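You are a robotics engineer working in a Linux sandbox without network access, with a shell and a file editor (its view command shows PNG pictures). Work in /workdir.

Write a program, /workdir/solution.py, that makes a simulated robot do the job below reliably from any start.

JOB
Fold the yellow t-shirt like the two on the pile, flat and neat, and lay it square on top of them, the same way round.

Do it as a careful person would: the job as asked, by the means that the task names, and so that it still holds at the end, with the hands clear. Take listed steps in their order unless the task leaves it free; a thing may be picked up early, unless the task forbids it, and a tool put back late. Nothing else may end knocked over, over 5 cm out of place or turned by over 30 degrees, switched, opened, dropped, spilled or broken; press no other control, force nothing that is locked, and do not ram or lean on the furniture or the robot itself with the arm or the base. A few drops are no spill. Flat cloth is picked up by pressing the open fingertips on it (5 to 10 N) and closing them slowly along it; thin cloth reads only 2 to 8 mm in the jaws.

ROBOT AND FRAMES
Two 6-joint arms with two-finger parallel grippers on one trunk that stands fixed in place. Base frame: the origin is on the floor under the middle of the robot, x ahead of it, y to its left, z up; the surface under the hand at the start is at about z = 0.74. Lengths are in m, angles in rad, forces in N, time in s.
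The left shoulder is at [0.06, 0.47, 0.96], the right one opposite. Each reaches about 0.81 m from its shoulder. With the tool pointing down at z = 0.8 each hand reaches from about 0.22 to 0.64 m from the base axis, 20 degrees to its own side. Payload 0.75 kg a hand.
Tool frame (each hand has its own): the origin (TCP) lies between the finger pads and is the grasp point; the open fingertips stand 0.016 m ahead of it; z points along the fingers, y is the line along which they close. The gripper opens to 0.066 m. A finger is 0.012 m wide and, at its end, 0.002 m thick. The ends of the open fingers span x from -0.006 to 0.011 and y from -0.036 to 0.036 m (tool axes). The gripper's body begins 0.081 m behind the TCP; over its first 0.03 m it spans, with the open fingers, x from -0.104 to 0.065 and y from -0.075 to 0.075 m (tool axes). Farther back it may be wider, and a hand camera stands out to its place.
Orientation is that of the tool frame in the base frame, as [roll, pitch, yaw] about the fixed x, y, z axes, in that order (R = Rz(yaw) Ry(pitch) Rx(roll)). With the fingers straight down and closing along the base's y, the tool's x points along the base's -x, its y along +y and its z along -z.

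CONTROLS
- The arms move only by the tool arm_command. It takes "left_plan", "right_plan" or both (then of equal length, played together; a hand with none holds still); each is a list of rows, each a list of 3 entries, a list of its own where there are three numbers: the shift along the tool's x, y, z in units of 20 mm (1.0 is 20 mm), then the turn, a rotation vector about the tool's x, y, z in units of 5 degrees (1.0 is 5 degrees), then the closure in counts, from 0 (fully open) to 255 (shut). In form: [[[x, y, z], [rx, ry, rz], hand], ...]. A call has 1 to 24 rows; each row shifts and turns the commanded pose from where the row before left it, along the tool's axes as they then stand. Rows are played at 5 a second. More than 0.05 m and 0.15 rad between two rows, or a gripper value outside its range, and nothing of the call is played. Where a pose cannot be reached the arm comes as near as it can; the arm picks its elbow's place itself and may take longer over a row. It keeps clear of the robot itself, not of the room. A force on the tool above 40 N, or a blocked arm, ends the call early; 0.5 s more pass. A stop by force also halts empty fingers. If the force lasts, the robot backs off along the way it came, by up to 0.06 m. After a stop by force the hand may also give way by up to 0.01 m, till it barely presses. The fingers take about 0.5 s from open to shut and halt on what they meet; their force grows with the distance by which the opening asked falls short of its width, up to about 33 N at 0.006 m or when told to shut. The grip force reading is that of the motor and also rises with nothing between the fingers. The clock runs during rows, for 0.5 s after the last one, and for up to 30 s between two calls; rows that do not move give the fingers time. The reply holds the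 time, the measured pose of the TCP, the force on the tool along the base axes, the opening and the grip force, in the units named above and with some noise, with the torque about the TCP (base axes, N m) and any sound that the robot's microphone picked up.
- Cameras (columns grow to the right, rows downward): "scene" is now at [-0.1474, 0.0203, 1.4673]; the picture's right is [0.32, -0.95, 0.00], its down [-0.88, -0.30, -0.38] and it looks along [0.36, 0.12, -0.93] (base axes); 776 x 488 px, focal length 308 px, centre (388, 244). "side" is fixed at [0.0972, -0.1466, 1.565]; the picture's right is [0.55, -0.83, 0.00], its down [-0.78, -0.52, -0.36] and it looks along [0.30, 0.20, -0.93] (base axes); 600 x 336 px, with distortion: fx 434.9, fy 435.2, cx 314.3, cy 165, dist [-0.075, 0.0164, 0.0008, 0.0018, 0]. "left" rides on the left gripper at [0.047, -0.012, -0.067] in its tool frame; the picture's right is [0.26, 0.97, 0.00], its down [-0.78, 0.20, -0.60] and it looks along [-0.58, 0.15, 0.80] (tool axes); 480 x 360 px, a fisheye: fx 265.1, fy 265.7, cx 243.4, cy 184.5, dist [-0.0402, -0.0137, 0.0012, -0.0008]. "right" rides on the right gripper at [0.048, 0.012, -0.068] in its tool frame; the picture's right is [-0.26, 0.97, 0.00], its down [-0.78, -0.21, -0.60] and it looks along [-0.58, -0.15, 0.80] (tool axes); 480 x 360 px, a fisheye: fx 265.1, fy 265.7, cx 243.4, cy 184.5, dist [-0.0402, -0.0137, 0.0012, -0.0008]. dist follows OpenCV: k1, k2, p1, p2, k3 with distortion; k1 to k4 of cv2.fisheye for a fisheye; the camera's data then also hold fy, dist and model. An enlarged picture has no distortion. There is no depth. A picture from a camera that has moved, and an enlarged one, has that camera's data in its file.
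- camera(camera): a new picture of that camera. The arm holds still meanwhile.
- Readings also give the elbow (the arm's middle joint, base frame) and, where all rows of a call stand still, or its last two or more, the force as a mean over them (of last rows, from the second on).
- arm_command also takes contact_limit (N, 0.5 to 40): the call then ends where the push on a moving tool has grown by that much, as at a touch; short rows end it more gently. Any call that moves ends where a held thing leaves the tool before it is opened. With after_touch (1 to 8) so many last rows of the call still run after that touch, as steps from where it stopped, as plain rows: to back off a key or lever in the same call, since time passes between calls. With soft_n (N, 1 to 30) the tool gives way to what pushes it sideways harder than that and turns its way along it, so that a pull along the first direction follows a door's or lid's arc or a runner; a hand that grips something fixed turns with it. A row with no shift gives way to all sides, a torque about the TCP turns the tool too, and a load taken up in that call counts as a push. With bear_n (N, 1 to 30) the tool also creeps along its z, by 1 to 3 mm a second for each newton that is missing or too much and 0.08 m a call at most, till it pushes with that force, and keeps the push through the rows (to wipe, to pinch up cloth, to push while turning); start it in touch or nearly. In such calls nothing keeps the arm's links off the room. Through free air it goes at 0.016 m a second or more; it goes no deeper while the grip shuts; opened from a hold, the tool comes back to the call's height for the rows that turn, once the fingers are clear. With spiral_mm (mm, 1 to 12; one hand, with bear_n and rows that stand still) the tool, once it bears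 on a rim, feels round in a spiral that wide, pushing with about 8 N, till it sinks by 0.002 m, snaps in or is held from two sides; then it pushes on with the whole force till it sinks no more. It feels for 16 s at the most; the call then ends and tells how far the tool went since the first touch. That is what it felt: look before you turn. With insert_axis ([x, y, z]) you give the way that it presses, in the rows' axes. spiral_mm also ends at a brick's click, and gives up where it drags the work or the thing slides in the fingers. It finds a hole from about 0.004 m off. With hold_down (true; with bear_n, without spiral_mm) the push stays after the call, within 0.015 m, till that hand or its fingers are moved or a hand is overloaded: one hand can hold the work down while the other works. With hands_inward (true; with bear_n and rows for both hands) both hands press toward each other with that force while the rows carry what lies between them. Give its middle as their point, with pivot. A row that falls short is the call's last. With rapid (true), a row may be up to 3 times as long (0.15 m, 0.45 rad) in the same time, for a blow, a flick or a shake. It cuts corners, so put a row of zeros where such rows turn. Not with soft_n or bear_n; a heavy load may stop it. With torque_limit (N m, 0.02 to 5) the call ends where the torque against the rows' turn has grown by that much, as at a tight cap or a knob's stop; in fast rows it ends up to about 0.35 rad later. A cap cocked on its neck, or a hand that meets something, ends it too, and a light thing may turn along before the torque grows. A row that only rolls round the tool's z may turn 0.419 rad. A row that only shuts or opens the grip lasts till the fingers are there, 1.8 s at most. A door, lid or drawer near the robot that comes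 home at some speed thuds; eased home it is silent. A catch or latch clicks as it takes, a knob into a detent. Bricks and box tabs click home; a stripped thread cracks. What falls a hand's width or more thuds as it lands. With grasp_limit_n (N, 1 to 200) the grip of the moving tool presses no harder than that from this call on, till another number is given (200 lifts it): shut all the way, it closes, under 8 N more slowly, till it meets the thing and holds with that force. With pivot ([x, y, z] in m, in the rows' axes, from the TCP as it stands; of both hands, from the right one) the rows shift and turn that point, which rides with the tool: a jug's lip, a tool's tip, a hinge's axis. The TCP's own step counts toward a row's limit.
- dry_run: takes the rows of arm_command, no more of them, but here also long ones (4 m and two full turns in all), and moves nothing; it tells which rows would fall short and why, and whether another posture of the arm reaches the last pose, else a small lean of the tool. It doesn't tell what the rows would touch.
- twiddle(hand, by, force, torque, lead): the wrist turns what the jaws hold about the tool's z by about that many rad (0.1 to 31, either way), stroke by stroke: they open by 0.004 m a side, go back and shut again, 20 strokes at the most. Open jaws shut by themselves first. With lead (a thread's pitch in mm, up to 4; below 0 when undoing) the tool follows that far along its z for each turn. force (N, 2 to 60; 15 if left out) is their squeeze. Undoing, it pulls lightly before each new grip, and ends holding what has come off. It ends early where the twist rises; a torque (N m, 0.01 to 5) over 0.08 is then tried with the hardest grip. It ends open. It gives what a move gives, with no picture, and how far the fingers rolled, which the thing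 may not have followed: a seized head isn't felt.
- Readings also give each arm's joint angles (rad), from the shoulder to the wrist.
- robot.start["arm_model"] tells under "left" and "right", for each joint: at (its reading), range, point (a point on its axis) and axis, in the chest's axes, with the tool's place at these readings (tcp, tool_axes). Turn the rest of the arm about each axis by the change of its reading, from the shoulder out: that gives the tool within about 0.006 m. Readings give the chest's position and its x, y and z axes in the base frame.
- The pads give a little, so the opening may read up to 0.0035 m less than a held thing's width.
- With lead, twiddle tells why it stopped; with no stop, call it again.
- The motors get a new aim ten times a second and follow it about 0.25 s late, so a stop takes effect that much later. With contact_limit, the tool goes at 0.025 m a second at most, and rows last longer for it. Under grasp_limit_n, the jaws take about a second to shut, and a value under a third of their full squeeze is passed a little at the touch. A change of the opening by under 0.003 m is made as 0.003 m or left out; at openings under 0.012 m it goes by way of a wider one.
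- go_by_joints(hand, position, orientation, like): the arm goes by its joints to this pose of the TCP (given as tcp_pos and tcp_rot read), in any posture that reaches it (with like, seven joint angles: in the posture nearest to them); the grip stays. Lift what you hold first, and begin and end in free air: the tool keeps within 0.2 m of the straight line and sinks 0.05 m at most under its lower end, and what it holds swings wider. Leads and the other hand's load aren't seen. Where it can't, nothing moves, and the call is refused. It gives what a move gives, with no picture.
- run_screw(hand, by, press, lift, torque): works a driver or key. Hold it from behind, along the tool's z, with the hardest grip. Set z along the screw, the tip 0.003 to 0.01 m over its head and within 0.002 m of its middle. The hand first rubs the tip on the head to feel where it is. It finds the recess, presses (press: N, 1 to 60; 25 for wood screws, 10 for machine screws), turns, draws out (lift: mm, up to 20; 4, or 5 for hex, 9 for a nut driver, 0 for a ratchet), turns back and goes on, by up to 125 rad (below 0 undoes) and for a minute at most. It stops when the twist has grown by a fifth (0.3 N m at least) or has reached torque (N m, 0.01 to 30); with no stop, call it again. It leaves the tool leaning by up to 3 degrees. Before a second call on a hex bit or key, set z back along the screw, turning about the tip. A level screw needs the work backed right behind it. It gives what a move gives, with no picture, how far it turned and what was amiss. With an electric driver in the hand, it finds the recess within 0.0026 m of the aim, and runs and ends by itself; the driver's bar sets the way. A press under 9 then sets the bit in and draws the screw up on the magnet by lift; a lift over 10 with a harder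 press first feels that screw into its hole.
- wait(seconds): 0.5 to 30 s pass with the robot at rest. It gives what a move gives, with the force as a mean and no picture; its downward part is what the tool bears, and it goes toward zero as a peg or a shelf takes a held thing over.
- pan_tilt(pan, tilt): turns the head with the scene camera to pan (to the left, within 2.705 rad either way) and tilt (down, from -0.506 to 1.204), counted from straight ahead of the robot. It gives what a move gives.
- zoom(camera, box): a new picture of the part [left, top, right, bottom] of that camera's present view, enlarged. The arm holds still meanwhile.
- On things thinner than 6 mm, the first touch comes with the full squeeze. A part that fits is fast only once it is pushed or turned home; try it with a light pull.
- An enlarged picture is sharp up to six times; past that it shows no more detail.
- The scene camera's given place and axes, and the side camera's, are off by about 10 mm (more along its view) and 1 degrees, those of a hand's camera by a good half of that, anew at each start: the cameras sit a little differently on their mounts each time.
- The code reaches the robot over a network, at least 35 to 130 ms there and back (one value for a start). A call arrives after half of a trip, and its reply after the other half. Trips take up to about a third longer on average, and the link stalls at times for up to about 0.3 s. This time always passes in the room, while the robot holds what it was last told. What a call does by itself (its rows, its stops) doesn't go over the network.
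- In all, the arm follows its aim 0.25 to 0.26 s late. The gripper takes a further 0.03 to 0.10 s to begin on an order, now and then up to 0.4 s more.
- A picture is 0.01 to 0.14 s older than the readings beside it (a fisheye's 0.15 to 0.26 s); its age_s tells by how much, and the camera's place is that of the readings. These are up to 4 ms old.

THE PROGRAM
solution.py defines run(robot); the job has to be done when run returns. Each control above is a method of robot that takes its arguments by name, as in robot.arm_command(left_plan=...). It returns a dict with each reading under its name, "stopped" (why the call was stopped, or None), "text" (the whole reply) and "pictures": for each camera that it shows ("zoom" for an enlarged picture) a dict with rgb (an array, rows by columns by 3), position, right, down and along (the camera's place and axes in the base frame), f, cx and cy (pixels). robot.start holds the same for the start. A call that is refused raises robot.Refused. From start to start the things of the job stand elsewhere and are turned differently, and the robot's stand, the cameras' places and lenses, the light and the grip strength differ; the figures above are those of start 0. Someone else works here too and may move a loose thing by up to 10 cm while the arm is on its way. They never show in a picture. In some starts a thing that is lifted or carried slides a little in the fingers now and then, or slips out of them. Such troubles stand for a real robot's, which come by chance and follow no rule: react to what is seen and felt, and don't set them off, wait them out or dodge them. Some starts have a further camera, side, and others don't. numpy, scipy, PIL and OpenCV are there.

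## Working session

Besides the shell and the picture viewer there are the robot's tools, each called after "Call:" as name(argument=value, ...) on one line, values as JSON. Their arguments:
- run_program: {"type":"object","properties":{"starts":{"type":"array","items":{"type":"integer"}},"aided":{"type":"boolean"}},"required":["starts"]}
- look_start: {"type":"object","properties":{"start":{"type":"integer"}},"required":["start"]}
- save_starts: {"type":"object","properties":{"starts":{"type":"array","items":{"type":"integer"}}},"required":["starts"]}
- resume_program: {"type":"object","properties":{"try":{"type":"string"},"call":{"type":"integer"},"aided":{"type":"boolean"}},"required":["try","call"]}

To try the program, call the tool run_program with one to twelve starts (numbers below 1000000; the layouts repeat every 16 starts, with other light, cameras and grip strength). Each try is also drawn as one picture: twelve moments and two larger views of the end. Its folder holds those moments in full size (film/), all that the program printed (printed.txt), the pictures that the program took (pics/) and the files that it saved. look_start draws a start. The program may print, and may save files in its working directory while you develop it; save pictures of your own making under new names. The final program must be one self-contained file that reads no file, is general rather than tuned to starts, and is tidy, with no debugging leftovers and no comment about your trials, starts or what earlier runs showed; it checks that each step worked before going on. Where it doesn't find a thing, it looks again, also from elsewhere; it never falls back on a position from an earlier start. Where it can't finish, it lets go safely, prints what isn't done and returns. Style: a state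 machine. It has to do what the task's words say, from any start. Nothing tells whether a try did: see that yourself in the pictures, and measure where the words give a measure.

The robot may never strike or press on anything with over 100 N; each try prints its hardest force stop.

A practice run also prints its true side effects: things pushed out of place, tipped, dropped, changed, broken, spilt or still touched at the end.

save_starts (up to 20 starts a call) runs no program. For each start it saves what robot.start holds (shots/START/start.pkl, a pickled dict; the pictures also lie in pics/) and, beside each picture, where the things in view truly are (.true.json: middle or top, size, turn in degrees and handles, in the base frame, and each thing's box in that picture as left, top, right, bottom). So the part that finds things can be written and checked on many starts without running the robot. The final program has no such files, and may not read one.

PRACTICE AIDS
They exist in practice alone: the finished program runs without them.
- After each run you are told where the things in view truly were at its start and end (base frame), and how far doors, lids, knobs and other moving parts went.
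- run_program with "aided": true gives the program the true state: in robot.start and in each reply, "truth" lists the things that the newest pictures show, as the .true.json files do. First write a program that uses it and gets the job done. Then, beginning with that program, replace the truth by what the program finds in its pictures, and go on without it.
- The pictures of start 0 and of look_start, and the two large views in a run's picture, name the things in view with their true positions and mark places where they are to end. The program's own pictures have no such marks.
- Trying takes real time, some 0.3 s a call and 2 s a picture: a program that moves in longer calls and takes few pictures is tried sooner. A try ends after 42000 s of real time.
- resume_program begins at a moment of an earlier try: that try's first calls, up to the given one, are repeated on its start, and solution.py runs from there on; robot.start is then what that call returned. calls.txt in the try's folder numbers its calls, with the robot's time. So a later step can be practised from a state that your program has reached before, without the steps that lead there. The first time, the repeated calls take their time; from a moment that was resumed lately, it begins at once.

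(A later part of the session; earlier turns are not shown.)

```bash
cd /workdir; cat dev/src/a_base.py dev/src/b_camera.py
```

```text
"""Spread a crumpled t-shirt, fold it like the shirts on the pile and lay it on top of them.

The shirt is hung from two far ends till it falls open, and laid face up. Both hands then take it
along one of its two long creases and lay it down in a zigzag, which tucks both sides and sleeves
under. This strip is lifted by its middle, so that it hangs folded in half, and laid on the pile.
A pile that not both hands can reach is slid nearer first, and back at the end. Each step starts
from a new picture, and each result is measured before the next step begins.
"""
import contextlib
import functools
import itertools
from collections import namedtuple

import cv2
import numpy as np
from scipy import ndimage
from scipy.optimize import least_squares
from scipy.spatial import cKDTree
from scipy.spatial.transform import Rotation
from scipy.stats import siegelslopes

HANDS = ("left", "right")
UP = np.array([0.0, 0.0, 1.0])
TABLE_Z = 0.74
PILE_HEIGHT, PACKET_HEIGHT = 0.04, 0.032     # of the two shirts on the pile, and of a freshly folded one

# The robot.
SHOULDER = {"left": np.array([0.06, 0.47, 0.96]), "right": np.array([0.06, -0.47, 0.96])}
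UPPER_ARM, FOREARM = 0.3058, 0.300
LOWEST_UPPER_ARM = np.radians(9.7)
FINGERTIP = np.array([0.002, 0.0, 0.016])       # from the TCP, tool axes
WRIST = np.array([-0.002, 0.0, -0.2157])        # from the fingertip, tool axes
FULL_OPENING = 0.066
ANY_CLOTH, TWO_LAYERS, FOUR_LAYERS = 0.0006, 0.0025, 0.0052  # the least openings at which shut fingers hold so much
DECK_X, DECK_Z = 0.175, 0.84                    # front edge and top of the robot's own deck
STEEPEST_PITCH = 0.8
FARTHEST_ROLLS = (2.0, 2.85)                    # of the forearm and of the hand
FASTEST_BEND = 0.22                             # of an elbow in one row; faster, the shoulder lags and the hand dips
# Outer points of a hand, from the fingertip in tool axes.
HAND_HULL = np.array([[x, y * side, z] for side in (-1, 1) for x, y, z in (
    (0.018, 0.030, -0.040), (-0.018, 0.030, -0.040), (0.030, 0.045, -0.070), (-0.030, 0.045, -0.070),
    (0.035, 0.075, -0.097), (-0.035, 0.075, -0.097), (0.063, 0.020, -0.076), (0.040, 0.075, -0.130),
    (-0.080, 0.025, -0.100), (-0.125, 0.025, -0.105), (-0.125, 0.025, -0.150), (-0.045, 0.040, -0.216),
    (0.045, 0.040, -0.216))])


class StepFailed(Exception):
    """A step did not work; the state machine lets go and looks again."""


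class NotFound(StepFailed):
    """Something is not in view; the state machine looks again from another pose of the head."""


class OutOfReach(StepFailed):
    """The hands cannot both take the shirt; the state machine draws it nearer with one of them."""


class GiveUp(Exception):
    """Trying again would not help; the state machine ends, and this tells what is not done."""


# ---------------------------------------------------------------- geometry

def unit(v):
    v = np.asarray(v, float)
    return v / np.linalg.norm(v)


def heading(angle):
    return np.array([np.cos(angle), np.sin(angle)])


def angle_of(v):
    return np.arctan2(v[1], v[0])


def left_of(v):
    return np.array([-v[1], v[0]])


def wrap(angle, period=2 * np.pi):
    return (angle + period / 2) % period - period / 2


def at(xy, height):
    """The point that lies so high over a place on the table."""
    return np.array([xy[0], xy[1], TABLE_Z + height])


def depth_in(polygon, points):
    """How far points lie inside a convex polygon (below zero: outside)."""
    edges = np.roll(polygon, -1, axis=0) - polygon
    normals = np.stack([-edges[:, 1], edges[:, 0]], 1) / np.linalg.norm(edges, axis=1)[:, None]
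    if (polygon.mean(0) - polygon[0]) @ normals[0] < 0:
        normals = -normals
    return (np.asarray(points)[..., :2] @ normals.T - (polygon * normals).sum(1)).min(-1)


class Frame:
    """Axes on the table: v runs from a garment's collar toward its hem, u across it."""

    def __init__(self, origin, along):
        self.origin = np.asarray(origin, float)
        self.v = unit(along)
        self.u = left_of(self.v)

    def world(self, uv):
        return self.origin + np.asarray(uv, float) @ np.array([self.u, self.v])

    def local(self, xy):
        return (np.asarray(xy)[..., :2] - self.origin) @ np.array([self.u, self.v]).T


# ---------------------------------------------------------------- reach

def tool_rotation(yaw, pitch=0.0):
    """Fingers down, closing across the heading yaw, and pitched to point along that heading."""
    return Rotation.from_euler("ZY", [yaw, np.pi - pitch])


def azimuth(hand, point):
    return angle_of(np.asarray(point)[:2] - SHOULDER[hand][:2])


def nearer_hand(xy):
    return HANDS[int(xy[1] < 0)]


def wrist_range(height):
    """How far from the shoulder's axis the wrist gets at a height over the shoulder."""
    straight = np.sqrt(np.maximum((UPPER_ARM + FOREARM - 0.005) ** 2 - height ** 2, 0))
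    drop = np.maximum(UPPER_ARM * np.sin(LOWEST_UPPER_ARM) - height, 0)
    bent = UPPER_ARM * np.cos(LOWEST_UPPER_ARM) + np.sqrt(np.maximum(FOREARM ** 2 - drop ** 2, 0))
    return np.minimum(straight, bent)


def reach_margin(hand, tip, rot):
    wrist = tip + rot.apply(WRIST) - SHOULDER[hand]
    return wrist_range(wrist[..., 2]) - np.hypot(wrist[..., 0], wrist[..., 1])


def elbow_bend(hand, tip, rot):
    way = np.linalg.norm(tip + rot.apply(WRIST) - SHOULDER[hand])
    return 2 * np.arccos(min(way / (UPPER_ARM + FOREARM), 1.0))


def longest_tilt(height):
    """The tool's tilt that reaches farthest with the hand still clear of the table."""
    return np.interp(height, [0.0, 0.02, 0.06, 0.25], [STEEPEST_PITCH, 0.9, 1.1, 1.5])


def best_margin(hand, xy, height):
    """The reach to spare at places over the table when the tool tilts as far as it may."""
    tilt = longest_tilt(height)
    wrist_height = TABLE_Z + height - WRIST[2] * np.cos(tilt) - SHOULDER[hand][2]
    limit = wrist_range(wrist_height) - WRIST[2] * np.sin(tilt)
    return limit - np.linalg.norm(np.asarray(xy) - SHOULDER[hand][:2], axis=-1)


def within_reach(hand, tip):
    """A point that lies a little beyond a hand's reach, drawn in toward its shoulder."""
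    missing = np.clip(0.003 - best_margin(hand, tip[:2], tip[2] - TABLE_Z), 0.0, 0.03)
    return tip - np.r_[missing * heading(azimuth(hand, tip)), 0.0]


def leaned(hand, tip, rot):
    """The orientation nearest to rot in which the hand reaches tip."""
    if reach_margin(hand, tip, rot) >= 0:
        return rot
    tilt = longest_tilt(tip[2] - TABLE_Z)
    goal = np.r_[heading(azimuth(hand, tip)) * np.sin(tilt), -np.cos(tilt)]
    fingers = rot.apply(UP)
    turn = unit(np.cross(fingers, goal) + 1e-9) * np.arccos(np.clip(fingers @ goal, -1, 1))
    options = Rotation.from_rotvec(np.linspace(0, 1, 41)[:, None] * turn) * rot
    reached = np.flatnonzero(reach_margin(hand, tip, options) >= 0)
    if not len(reached):
        raise StepFailed(f"the {hand} hand cannot reach {np.round(tip, 3)}")
    return options[int(reached[0])]


def upright(hand, tip, yaw):
    """The steepest orientation with this heading in which the hand reaches tip, or comes nearest to it."""
    options = Rotation.from_euler("ZY", [[yaw, np.pi - pitch] for pitch in np.arange(0, STEEPEST_PITCH, 0.05)])
    return options[int(np.minimum(reach_margin(hand, tip, options), 0.005).argmax())]


def swung(hand, tip, rot):
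    """The least turn of rot about the vertical with which the hand reaches tip, or comes nearest to it."""
    turn = wrap(azimuth(hand, tip) - angle_of(rot.apply(UP)))
    options = Rotation.from_rotvec(np.linspace(0, turn, 41)[:, None] * UP) * rot
    return options[int(np.minimum(reach_margin(hand, tip, options), 0.002).argmax())]


def forearm_points(hand, tip, rot):
    """Points on the forearm's axis, from the wrist to the elbow, which stands upward."""
    wrist = tip + rot.apply(WRIST)
    way = wrist - SHOULDER[hand]
    along = (UPPER_ARM ** 2 - FOREARM ** 2 + way @ way) / (2 * np.linalg.norm(way))
    rise = np.sqrt(max(UPPER_ARM ** 2 - along ** 2, 0))
    elbow = SHOULDER[hand] + along * unit(way) + rise * unit(UP - way * way[2] / (way @ way))
    return np.linspace(wrist, elbow, 16)


def untwisted(hand, tip, rot):
    """rot, turned toward straight down as far as the two rolling joints of the wrist need to keep off their ends."""
    fingers = rot.apply(UP)
    turn = unit(np.cross(fingers, -UP) + 1e-9) * np.arccos(np.clip(-fingers[2], -1, 1))
    for share in np.linspace(0, 1, 31):
        option = Rotation.from_rotvec(share * turn) * rot
        wrist, *_, elbow = forearm_points(hand, tip, option)
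        along, beside = unit(wrist - elbow), np.r_[left_of(heading(azimuth(hand, wrist))), 0.0]
        bend = np.array([np.cross(beside, along), beside, along]) @ option.as_matrix()
        if abs(angle_of(bend[:, 2])) < FARTHEST_ROLLS[0] and abs(angle_of(-bend[2])) < FARTHEST_ROLLS[1]:
            return option
    return rot


def hand_points(tip, rot):
    return tip + rot.apply(HAND_HULL)


def depth_in_deck(points):
    return np.minimum(DECK_X + 0.018 - points[..., 0], DECK_Z + 0.015 - points[..., 2]).max(-1)


def feasible(hand, tip, rot):
    """The orientation nearest to rot in which the hand reaches tip and leans clear of the robot's deck."""
    for lean in np.arange(0, 1.1, 0.03):
        option = leaned(hand, tip, untwisted(hand, tip, Rotation.from_rotvec([0, lean, 0]) * rot))
        if depth_in_deck(hand_points(tip, option)) < 0:
            return option
    raise StepFailed(f"the {hand} hand would touch the robot's deck")


def hands_gap(first, second):
    """The free distance between two hands, each given as (tip, rot), along the line between them."""
    a, b = hand_points(*first), hand_points(*second)
    line = unit((b.mean(0) - a.mean(0)) * [1, 1, 0])
    return (b @ line).min() - (a @ line).max()


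def forearms_gap(poses):
    """How near a forearm's axis comes to the other hand; poses maps both hands to (tip, rot)."""
    return min(cKDTree(forearm_points(one, *poses[one])).query(hand_points(*poses[other]))[0].min()
               for one, other in (HANDS, HANDS[::-1]))


# ---------------------------------------------------------------- arms

Waypoint = namedtuple("Waypoint", "tip rot opening", defaults=(None, None, None))


class Arms:
    """Moves both hands through fingertip waypoints and keeps track of what they were told."""

    def __init__(self, robot):
        self.robot = robot
        self.reading = robot.start
        self.offset = {hand: np.zeros(3) for hand in HANDS}
        self.aim = {hand: self.measured(hand) for hand in HANDS}

    def shift_readings(self, offsets):
        """Takes into account that the fingertips truly lie beside where they are read."""
        for hand, offset in offsets.items():
            self.offset[hand] = self.offset[hand] + np.r_[offset, 0.0]
            self.aim[hand] = self.aim[hand]._replace(tip=self.aim[hand].tip + np.r_[offset, 0.0])

    def measured(self, hand):
        rot = Rotation.from_euler("xyz", self.reading[f"{hand}_tcp_rot"])
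        tip = np.array(self.reading[f"{hand}_tcp_pos"]) + rot.apply(FINGERTIP) + self.offset[hand]
        return Waypoint(tip, rot, self.reading[f"{hand}_opening"])

    def lag(self, hand):
        return self.measured(hand).tip - self.aim[hand].tip

    def height(self, hand):
        return self.measured(hand).tip[2] - TABLE_Z

    def holds(self, hand, least=ANY_CLOTH):
        return self.aim[hand].opening < 0.001 and self.measured(hand).opening > least

    def bearing(self, hand):
        """The force with which a sinking hand bears on what is under it, beyond the friction in its joints."""
        return self.reading[f"{hand}_ft_force"][2] - 4.0

    def span(self):
        return np.linalg.norm(self.measured("left").tip - self.measured("right").tip)

    def is_twisted(self, hand):
        """Whether the forearm has rolled far round, as it does where the wrist passes through straight."""
        return abs(self.reading[f"{hand}_joint angles"][4]) > 1.3

    def go_by_joints(self, hand, goal):
        """Takes an empty hand to a waypoint in the arm's usual posture, whatever a stop has made of its aim."""
        self.reading = self.robot.go_by_joints(
            hand=hand, position=(goal.tip - self.offset[hand] - goal.rot.apply(FINGERTIP)).tolist(),
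            orientation=goal.rot.as_euler("xyz").tolist(), like=self.robot.start[f"{hand}_joint angles"])
        self.aim[hand] = goal._replace(opening=self.aim[hand].opening)
        log("   by joints", hand, self.lag(hand), self.reading["stopped"], self.reading[f"{hand}_joint angles"])  #D

    def move(self, routes, speed=0.24):
        """Routes maps hands to equally many waypoints; what a waypoint leaves out is kept."""
        last = {hand: self.aim[hand] for hand in routes}
        steps = []
        for targets in zip(*routes.values()):
            goal = {hand: Waypoint(*(old if new is None else new for old, new in zip(last[hand], target)))
                    for hand, target in zip(routes, targets)}
            steps += self._between(last, goal, speed * 0.2)
            last = goal
        last = {hand: self.aim[hand] for hand in routes}
        rows = []
        for step in steps:
            goal = {}
            for hand, (tip, rot, opening) in step.items():
                tip = within_reach(hand, tip - self.offset[hand])
                goal[hand] = Waypoint(tip + self.offset[hand], feasible(hand, tip, rot), opening)
            bending = max(abs(elbow_bend(hand, *goal[hand][:2]) - elbow_bend(hand, *last[hand][:2])) for hand in goal)
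            rows += self._between(last, goal, 0.0485, bending / FASTEST_BEND)
            last = goal
        for first in range(0, len(rows), 24):
            self._play(rows[first:first + 24])

    @staticmethod
    def _between(start, goal, longest, fewest=1):
        turns = {hand: (start[hand].rot.inv() * goal[hand].rot).as_rotvec() for hand in goal}
        count = max(fewest, 1)
        for hand, turn in turns.items():
            way = np.linalg.norm(goal[hand].tip - start[hand].tip)
            angle = np.linalg.norm(turn)
            count = max(count, (way + 0.016 * angle) / 0.0495, way / longest - 1e-6, angle / 0.147)
        count = int(np.ceil(count))
        return [{hand: Waypoint(start[hand].tip + (goal[hand].tip - start[hand].tip) * share,
                                start[hand].rot * Rotation.from_rotvec(turn * share), goal[hand].opening)
                 for hand, turn in turns.items()} for share in np.arange(1, count + 1) / count]

    def _play(self, rows):
        plans = {}
        for hand in rows[0]:
            plan, old = [], self.aim[hand]
            for new in (row[hand] for row in rows):
                shift = new.tip - new.rot.apply(FINGERTIP) - old.tip + old.rot.apply(FINGERTIP)
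                closure = np.clip(255 * (1 - new.opening / FULL_OPENING), 0, 255)
                plan.append([(old.rot.inv().apply(shift) / 0.02).tolist(),
                             ((old.rot.inv() * new.rot).as_rotvec() / np.radians(5)).tolist(), int(closure)])
                old = new
            plans[f"{hand}_plan"] = plan
        self.reading = self.robot.arm_command(**plans)
        self.aim.update(rows[-1])
        log_move(self, rows)  #D
        missing = max(np.linalg.norm(self.lag(hand)) for hand in rows[0])
        if self.reading["stopped"] or "short by" in self.reading["text"] or missing > 0.05:
            log("   TEXT", [l for l in self.reading["text"].splitlines() if not l.startswith(("left", "right_", "right j", "chest", "head")) or "reach" in l])  #D
            for hand in rows[0]:
                reached = self.measured(hand)
                self.aim[hand] = reached if reached.opening > 0.009 else reached._replace(opening=self.aim[hand].opening)
            if self.reading["stopped"] or missing > 0.025:
                raise StepFailed(self.reading["stopped"] or "a hand fell short of its way")
# ---------------------------------------------------------------- camera

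class View:
    """A picture with its camera, whose place and axes carry the correction found for them."""

    def __init__(self, picture, correction=np.zeros(6)):
        self.picture = picture
        self.rgb = picture["rgb"]
        self.position = np.asarray(picture["position"]) + correction[:3]
        axes = np.array([picture["right"], picture["down"], picture["along"]], float)
        self.axes = Rotation.from_rotvec(correction[3:]).apply(axes)
        self.focal = picture["f"]
        self.centre = np.array([picture["cx"], picture["cy"]])

    def pixel(self, points):
        seen = (np.asarray(points) - self.position) @ self.axes.T
        return self.centre + self.focal * seen[..., :2] / seen[..., 2:]

    def pixels_per_metre(self, point):
        return self.focal / ((point - self.position) @ self.axes[2])

    def ray(self, pixels):
        return self.axes[2] + (np.asarray(pixels) - self.centre) / self.focal @ self.axes[:2]

    def place(self, pixels, height):
        """Where pixels lie on the level that is so high over the table."""
        ray = self.ray(pixels)
        return self.position[:2] + ray[..., :2] * (TABLE_Z + height - self.position[2]) / ray[..., 2:]

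    def sample(self, points):
        """The colours at a grid of points; black where the picture does not reach."""
        pixels = self.pixel(points).astype(np.float32)
        return cv2.remap(self.rgb, pixels[..., 0], pixels[..., 1], cv2.INTER_LINEAR)


class Plan:
    """A picture redrawn as seen from straight above, on one level over the table."""

    def __init__(self, view, centre, half, cell, height=0.005):
        self.view, self.centre, self.cell = view, np.asarray(centre, float), cell
        self.count = int(half / cell)
        steps = (self.count - np.arange(2 * self.count)) * cell
        self.xy = np.stack(np.meshgrid(centre[0] + steps, centre[1] + steps, indexing="ij"), -1)
        self.rgb = view.sample(np.dstack([self.xy, np.full(self.xy.shape[:2], TABLE_Z + height)]))

    def world(self, pixels):
        return self.centre + (self.count - np.asarray(pixels)[..., ::-1]) * self.cell

    def pixel(self, xy):
        return (self.count - (np.asarray(xy)[..., :2] - self.centre) / self.cell)[..., ::-1]

    def read(self, image, xy):
        column, row = np.moveaxis(self.pixel(xy), -1, 0)
        return ndimage.map_coordinates(image, [row, column], order=1, mode="nearest")

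    def fill(self, polygon):
        mask = np.zeros(self.xy.shape[:2], np.uint8)
        return cv2.fillPoly(mask, [np.round(self.pixel(polygon)).astype(np.int32)], 1) > 0


def find_fingertip(view, hand):
    """The pixel of the shut fingers' point, a dark wedge near where the hand is read; or None."""
    cell, reach, radius = 0.0005, 160, 50
    expected = view.pixel(hand.tip)
    ahead = unit(expected - view.pixel(hand.tip - 0.03 * hand.rot.apply(UP)))
    axes = np.array([ahead, left_of(ahead)]) * cell * view.pixels_per_metre(hand.tip)
    grid = np.stack(np.meshgrid(*[np.arange(-reach, reach + 1)] * 2), -1)
    pixels = (expected + grid @ axes).astype(np.float32)
    patch = cv2.remap(view.rgb, pixels[..., 0], pixels[..., 1], cv2.INTER_LINEAR, borderMode=cv2.BORDER_REPLICATE)
    bright = patch.max(2)
    dark = (bright < 0.55 * np.median(bright[:, reach:])).astype(np.uint8)
    outline = largest_contour(cv2.morphologyEx(dark, cv2.MORPH_OPEN, np.ones((3, 3), np.uint8)))
    if not len(outline):
        return None
    dark = cv2.fillPoly(np.zeros(dark.shape, np.float32), [outline], 1.0)
    x, y = np.meshgrid(*[np.arange(-radius, radius + 1)] * 2)
    distance, bearing = np.hypot(x, y), np.degrees(np.abs(np.arctan2(y, x)))
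    inside, around = (distance <= radius) & (bearing > 160), (distance <= radius) & (bearing < 135)
    weights = (inside / inside.sum() - 3 * around / around.sum()) / (0.5 + distance / radius)
    fit = cv2.filter2D(dark, -1, (weights / weights[inside].sum()).astype(np.float32))[radius:-radius, radius:-radius]
    if fit.max() < 0.75:
        return None
    best = max(grid[radius:-radius, radius:-radius][fit >= 0.75], key=lambda place: place[0])
    point = grid[(np.linalg.norm(grid - best, axis=-1) < radius) & (dark > 0)]
    return expected + (point[point[:, 0] >= point[:, 0].max() - 3].mean(0) - [1, 0]) @ axes


def solve_camera(sightings):
    """The camera's correction and each hand's own offset, from four or more sightings that agree; or None.

    A sighting is (hand, tip, picture, pixel).
    """
    def misfit(x, used):
        errors = []
        for hand, tip, picture, pixel in used:
            view = View(picture, x[:6])
            offset = x[6:8] if hand == "left" else x[8:]
            errors += list((view.pixel(tip + np.r_[offset, 0]) - pixel) / view.pixels_per_metre(tip) / 0.002)
        return np.r_[errors, x[:3] / 0.012, x[3:6] / 0.02, x[6:] / 0.004]

    for count in range(len(sightings), 3, -1):
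        fit = min((least_squares(misfit, np.zeros(10), x_scale=0.01, args=(used,))
                   for used in itertools.combinations(sightings, count)), key=lambda fit: fit.cost)
        log("   camera", count, fit.x, f"cost {fit.cost:.1f} worst {np.abs(fit.fun[:-10]).max() * 2:.1f} mm")  #D
        if np.abs(fit.fun[:-10]).max() < 2.5 and fit.cost < 20:
            return fit.x[:6], {"left": fit.x[6:8], "right": fit.x[8:]}
    return None
```

```bash
cd /workdir; cat dev/src/c_scene.py dev/src/d_shirt.py
```

```text
# ---------------------------------------------------------------- what lies on the table

def colour_logs(rgb, blur=0.8):
    return np.log(cv2.GaussianBlur(rgb.astype(np.float32), (0, 0), blur) + 8).transpose(2, 0, 1)


def disc(radius):
    return cv2.getStructuringElement(cv2.MORPH_ELLIPSE, (2 * int(radius) + 1,) * 2)


def largest_contour(mask):
    contours = cv2.findContours(mask.astype(np.uint8), cv2.RETR_EXTERNAL, cv2.CHAIN_APPROX_NONE)[0]
    return max(contours, key=cv2.contourArea)[:, 0] if contours else np.zeros((0, 2), np.int32)


def area_of(outline):
    return cv2.contourArea(outline.astype(np.float32)) if len(outline) > 2 else 0.0


def find_table(plan, inside):
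    """The corners of the table around a point: each side is the longest straight edge at which light wood ends."""
    _, green, blue = colour_logs(plan.rgb, 1.2)
    fall = np.dstack(np.gradient(3 * green - 2 * blue))
    edge = (np.linalg.norm(fall, axis=-1) > 0.06) & (green > np.percentile(green, 75) - 0.8)
    edge &= ndimage.binary_erosion(plan.rgb.any(-1) & (blue_mask(plan) == 0), disc(4))
    points, facing = plan.xy[edge] - inside, angle_of(fall[edge].T)
    turns, marks = np.radians(np.arange(360)), np.arange(0.05, 1.2, plan.cell)
    votes = [np.histogram(points[np.abs(wrap(facing - turn)) < 0.3] @ heading(turn), marks)[0] for turn in turns]
    votes = ndimage.convolve1d(votes, [1, 2, 2, 1], axis=1)
    first = votes.max(1).reshape(4, 90).sum(0).argmax()
    normals, distances = [], []
    for near in (first + 90 * np.arange(4)[:, None] + np.arange(-3, 4)) % 360:
        best = near[votes[near].max(1).argmax()]
        normals.append(heading(turns[best]))
        distances.append(marks[votes[best].argmax() + 1 if votes[best].max() * plan.cell > 1.0 else -1])
    return inside + [np.linalg.solve([normals[i - 1], normals[i]], [distances[i - 1], distances[i]]) for i in range(4)]


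def yellow_mask(plan):
    """What is yellower than the table around it, which itself turns yellowish in strong light."""
    red, green, blue = colour_logs(plan.rgb)
    yellow = 2 * green - red - blue
    small = cv2.resize(yellow, None, fx=plan.cell / 0.008, fy=plan.cell / 0.008, interpolation=cv2.INTER_AREA)
    bare = (small < 0.33) & (small > -0.02)
    for _ in range(3):
        weight = cv2.GaussianBlur(bare.astype(np.float32), (0, 0), 5)
        level = cv2.GaussianBlur(small * bare, (0, 0), 5) / (weight + 1e-3)
        bare &= small < level + 0.1
    excess = yellow - cv2.resize(level, yellow.shape[::-1])
    margin = np.where(plan.rgb[..., 1] > 248, 0.17, 0.27)
    return cv2.morphologyEx((excess > margin).astype(np.uint8), cv2.MORPH_OPEN, disc(1))


def blue_mask(plan):
    red, _, blue = colour_logs(plan.rgb)
    return cv2.morphologyEx((blue - red > 0.12).astype(np.uint8), cv2.MORPH_OPEN, disc(1))


def resampled(outline, step=0.003):
    """A closed outline with evenly spaced points, running counter-clockwise."""
    if cv2.contourArea(outline.astype(np.float32), oriented=True) < 0:
        outline = outline[::-1]
    closed = ndimage.gaussian_filter1d(outline, 1.0, axis=0, mode="wrap")
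    closed = np.vstack([closed, closed[:1]])
    run = np.r_[0, np.cumsum(np.linalg.norm(np.diff(closed, axis=0), axis=1))]
    marks = np.arange(0, run[-1], step)
    return np.stack([np.interp(marks, run, column) for column in closed.T], 1)


def outward_normals(outline, span=3):
    tangent = np.roll(outline, -span, axis=0) - np.roll(outline, span, axis=0)
    return np.stack([tangent[:, 1], -tangent[:, 0]], 1) / (np.linalg.norm(tangent, axis=1)[:, None] + 1e-9)


def true_outline(plan, outline, thickness):
    """A thick thing's outline without what its rounded edge hides behind it in a slanted view."""
    normals = outward_normals(outline, 5)
    slant = ((outline - plan.view.position[:2]) * normals).sum(1) / (plan.view.position[2] - TABLE_Z)
    return outline - normals * (thickness / 2 * (np.hypot(1, slant) - 1))[:, None]


def extent_of(outline, frame):
    """The lowest and the highest (u, v) of an outline, without its small bumps."""
    return np.percentile(frame.local(outline), [6, 94], axis=0)


class Box:
    """The rectangle that a folded garment fills; its frame lies in the middle."""

    def __init__(self, outline, along):
        turns = angle_of(along) + np.radians(np.arange(-45, 45, 0.5))
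        normals = outward_normals(outline, 6)
        bearings = np.arctan2(normals[:, 1], normals[:, 0])
        votes = np.exp(-(wrap(bearings - turns[:, None], np.pi / 2) / 0.15) ** 2).sum(1)
        frame = Frame(outline.mean(0), heading(turns[votes.argmax()]))
        low, high = extent_of(outline, frame)
        self.frame = Frame(frame.world((low + high) / 2), frame.v)
        self.size = high - low
        self.outline = outline

    def corners(self, margin=0.0):
        return self.frame.world(np.array([[-1, -1], [1, -1], [1, 1], [-1, 1]]) * (self.size / 2 + margin))


def find_pile(view, centre, half, cell):
    """The top shirt of the pile; its collar is at the end with cut corners and a seam on top."""
    plan = Plan(view, centre, half, cell, 0.75 * PILE_HEIGHT)
    outline = plan.world(largest_contour(blue_mask(plan)))
    if not 0.022 < area_of(outline) < 0.055:
        return None
    outline = true_outline(plan, resampled(outline), PILE_HEIGHT / 2)
    box = Box(outline, [1, 0])
    green = colour_logs(plan.rgb, 0.0015 / cell)[1]
    seams = np.abs(cv2.Laplacian(green, -1))
    inner = plan.fill(box.corners(-0.02))
    gaps = cKDTree(outline).query(box.corners())[0]
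    gaps = gaps + np.roll(gaps, -1)
    ends = (box.corners() + np.roll(box.corners(), -1, axis=0)) / 2
    lines = np.array([seams[inner & (np.linalg.norm(plan.xy - end, axis=-1) < 0.055)].mean() for end in ends])
    log("   pile ends", 1000 * gaps, lines / lines.mean())  #D
    return Box(outline, box.frame.origin - ends[(gaps * lines).argmax()])
# ---------------------------------------------------------------- the shirt

# Its pattern, in a Frame whose origin lies between the collar's tips.
HALF_WIDTH, LENGTH, ARMPIT = 0.145, 0.385, 0.16
COLLAR_TIP = 0.047
SHOULDER_END = np.array([0.115, 0.04])
SLEEVE_END = np.array([0.2, 0.13])
UPPER_HALF = np.array([[0.0, 0.004], [COLLAR_TIP, -0.002], [0.06, 0.011], [0.14, 0.048], [0.22, 0.097], [0.182, 0.166]])
SLEEVE_AXIS = 0.5
CREASE, HALF_LENGTH = 0.078, 0.195              # where the long creases start at the shoulders, and the cross fold
HEM_GRIP = 0.127
PRINT_OFFSET = -0.004                           # the u of the print's middle
SIDES = (1, -1)

Match = namedtuple("Match", "frame score")
Flare = namedtuple("Flare", "line v size")


def pattern_of(halves):
    """Points along the outline with their outward normals, from each side's lines of corners.

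    The lines are given as for the side with positive u, and run from the collar toward the hem.
    """
    points, normals = [], []
    for side, lines in halves.items():
        for line in lines:
            for start, end in zip(line, line[1:]):
                way = np.subtract(end, start)
                count = max(round(np.linalg.norm(way) / 0.008), 1)
                points += [(start + way * (i + 0.5) / count) * [side, 1] for i in range(count)]
                normals += [-left_of(unit(way)) * [side, 1]] * count
    return np.array(points), np.array(normals)


HEM_PATTERN = pattern_of({side: [[(HALF_WIDTH, LENGTH - 0.12), (HALF_WIDTH, LENGTH), (0.0, LENGTH)]] for side in SIDES})
UPPER_PATTERN = pattern_of({side: [UPPER_HALF] for side in SIDES})


def find_print(plan, outline):
    """The blue of the print on the shirt's chest: blue patches that lie within the yellow outline's hull."""
    hull = plan.fill(cv2.convexHull(outline.astype(np.float32))[:, 0])
    inner = cv2.erode(hull.astype(np.uint8), disc(0.006 / plan.cell))
    labels, count = ndimage.label(blue_mask(plan))
    shares = ndimage.mean(inner, labels, np.arange(1, count + 1)) if count else []
    return np.isin(labels, np.flatnonzero(np.asarray(shares) > 0.5) + 1).astype(np.uint8)


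def from_line(values):
    """How far evenly spaced values lie from the straight line that most of them follow."""
    slope, offset = siegelslopes(values)
    return values - offset - slope * np.arange(len(values))


class Shirt:
    """The yellow shirt as one picture shows it."""

    def __init__(self, plan):
        self.plan = plan
        yellow = yellow_mask(plan)
        outline = plan.world(largest_contour(yellow))
        if area_of(outline) < 0.005:
            raise NotFound("the yellow shirt is not in view")
        motif = find_print(plan, outline)
        self.shows_print = motif.sum() * plan.cell ** 2 > 1e-4
        self.print_centre = plan.xy[motif > 0].mean(0) if self.shows_print else np.zeros(2)
        near = cv2.dilate(motif, disc(0.02 / plan.cell))
        outline = plan.world(largest_contour(
            yellow | near & cv2.morphologyEx(yellow | motif, cv2.MORPH_CLOSE, disc(0.02 / plan.cell))))
        self.area = area_of(outline)
        self.mask = plan.fill(outline)
        self.outline = resampled(outline)
        self.centre = plan.xy[self.mask].mean(0)
        self.distance = plan.cell * (ndimage.distance_transform_edt(~self.mask)
                                     - ndimage.distance_transform_edt(self.mask))

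    def _fit(self, pattern, poses, slack):
        """For each pose of a pattern, the share of its points that lie on an edge facing their way."""
        v = np.stack([np.cos(poses[:, 2]), np.sin(poses[:, 2])], -1)[:, None]
        u = v[..., ::-1] * [-1, 1]
        points = poses[:, None, :2] + pattern[0][:, :1] * u + pattern[0][:, 1:] * v
        normals = pattern[1][:, :1] * u + pattern[1][:, 1:] * v
        outer, inner = (self.plan.read(self.distance, points + normals * step) for step in (0.003, -0.003))
        misfit = np.hypot((outer + inner) / 2, 2 * np.minimum(outer - inner - 0.003, 0))
        return np.exp(-(misfit / slack) ** 2).mean(1)

    def match(self, pattern):
        """The frame in which a pattern fits the outline best."""
        middle = pattern[0].mean(0)
        pattern = (pattern[0] - middle, pattern[1])
        normals = outward_normals(self.outline, 8)[::2]
        poses = []
        for point, normal in zip(pattern[0][::3], pattern[1][::3]):
            angles = np.arctan2(normals[:, 1], normals[:, 0]) - angle_of(normal[::-1])
            v = heading(angles).T
            poses.append(np.column_stack([self.outline[::2] - point[0] * v[:, ::-1] * [-1, 1] - point[1] * v, angles]))
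        poses = np.vstack(poses)
        steps = np.stack(np.meshgrid(*[np.arange(-2, 3)] * 3), -1).reshape(-1, 3)
        matches = []
        for pose in poses[np.argsort(-self._fit(pattern, poses, 0.012))[:12]]:
            for size in (0.004, 0.002, 0.0007):
                tried = pose + steps * [size, size, 8 * size]
                shares = self._fit(pattern, tried, 0.008)
                pose = tried[shares.argmax()]
            frame = Frame(pose[:2], heading(pose[2]))
            matches.append(Match(Frame(frame.world(-middle), frame.v), shares.max()))
        return max(matches, key=lambda match: match.score)

    def collar(self, axis):
        """The frame between the collar's two tips, near the top of another frame's axis, and how far they stand out."""
        points = axis.local(self.outline)
        bulge = ((self.outline - (np.roll(self.outline, 6, 0) + np.roll(self.outline, -6, 0)) / 2)
                 * outward_normals(self.outline, 6)).sum(1)
        near = np.flatnonzero((points[:, 1] < points[np.abs(points[:, 0]) < 0.07, 1].min() + 0.03) & (np.abs(points[:, 0]) < 0.1))
        first, second = (a.ravel() for a in np.meshgrid(near, near))
        apart, middle = points[second] - points[first], (points[first] + points[second]) / 2
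        fits = (np.abs(apart[:, 0] - 2 * COLLAR_TIP) < 0.017) & (np.abs(apart[:, 1]) < 0.022) & (np.abs(middle[:, 0]) < 0.04)
        scores = fits * np.sqrt(np.maximum(bulge[first], 0) * np.maximum(bulge[second], 0))
        return Match(Frame(axis.world(middle[scores.argmax()]), axis.v), scores.max())

    def side_edge(self, frame, side, low, high):
        """How far out the outline lies on one side, at stations along the shirt."""
        u, v = frame.local(self.outline).T
        return np.array([np.max(side * u[np.abs(v - station) < 0.005], initial=-1.0)
                         for station in np.arange(low, high + 1e-6, 0.01)])

    def end_edge(self, frame, end, u):
        """Where the outline crosses the line u, at the collar's end (-1) or the hem's (1)."""
        across, v = frame.local(self.outline).T
        return end * np.max(end * v[np.abs(across - u) < 0.003], initial=-1.0)

    def flare(self, frame, side):
        """Of one side of the folded shirt: its edge at the fold, and at which v and how far it stands out beyond that."""
        edge = self.side_edge(frame, side, -0.08, 0.06)
        line = np.clip(np.median(edge[-3:]), 0.065, 0.095)
        return Flare(line, -0.08 + 0.01 * np.flatnonzero(edge > edge.max() - 0.004).mean(), edge.max() - line)

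    def far_ends(self):
        """The two points of a heap that lie farthest apart, the nearer first, each with the way it sticks out.

        On the side away from the camera the outline is that of raised cloth, which truly lies nearer.
        """
        camera = self.plan.view.position
        slant = (self.outline - camera[:2]) / (camera[2] - TABLE_Z)
        facing = (outward_normals(self.outline, 8) * slant).sum(1) / np.linalg.norm(slant, axis=1)
        points = self.outline - slant * (0.028 * np.maximum(facing, 0) ** 1.5)[:, None]
        gaps = np.linalg.norm(points[:, None] - points, axis=-1)
        ends = sorted(np.unravel_index(gaps.argmax(), gaps.shape), key=lambda i: points[i, 0])
        return [(points[i], self.way_out(self.outline[i])) for i in ends]

    def way_out(self, end):
        """The way in which the cloth sticks out at a point of its outline."""
        cloth = self.plan.xy[self.mask]
        return unit(end - cloth[np.linalg.norm(cloth - end, axis=1) < 0.04].mean(0))

    def sleeve_end(self, frame, side):
        """The middle of what lies farthest out along one sleeve."""
        points = frame.local(self.outline)
        extent = points @ [side * np.cos(SLEEVE_AXIS), np.sin(SLEEVE_AXIS)] - (points[:, 1] > ARMPIT + 0.05)
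        return self.tip_by(extent - 3 * np.maximum(HALF_WIDTH + 0.01 - side * points[:, 0], 0))

    def tip_by(self, extent):
        """The middle of the piece of the outline whose points have the greatest extent."""
        near = np.linalg.norm(self.outline - self.outline[extent.argmax()], axis=1) < 0.07
        return self.outline[near & (extent > extent.max() - 0.008)].mean(0)

    def sleeve_ends(self, hem):
        """The ends of both sleeves, or none.

        They are found by the hem's frame, else by the pattern of the shirt's top or as narrow parts that stick out.
        """
        if hem:
            extents = [side * hem.local(self.outline)[:, 0] for side in SIDES]
            return [self.tip_by(extent) for extent in extents] if np.max(extents, 1).min() > HALF_WIDTH + 0.025 else []
        frame, score = self.match(UPPER_PATTERN)
        log(f"   upper {score:.2f}")  #D
        if score > 0.6 and self.area > 0.05:
            return [self.sleeve_end(frame, side) for side in SIDES]
        extent = self.plan.read(self.plan.cell * ndimage.distance_transform_edt(self.distance > -0.048), self.outline)
        other = extent * (np.linalg.norm(self.outline - self.tip_by(extent), axis=1) > 0.2)
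        return [self.tip_by(extent), self.tip_by(other)] if other.max() > 0.09 and self.area > 0.04 else []

    def has_moved(self, plan):
        """Whether a newer picture, with the hands in it, shows yellow cloth where there was none."""
        lit = plan.rgb[..., 1] > 0.45 * np.median(self.plan.rgb[self.mask, 1])
        seen = plan.xy[(yellow_mask(plan) > 0) & lit]
        return (self.plan.read(self.distance, seen) > 0.008).sum() * plan.cell ** 2 > 0.0006
```

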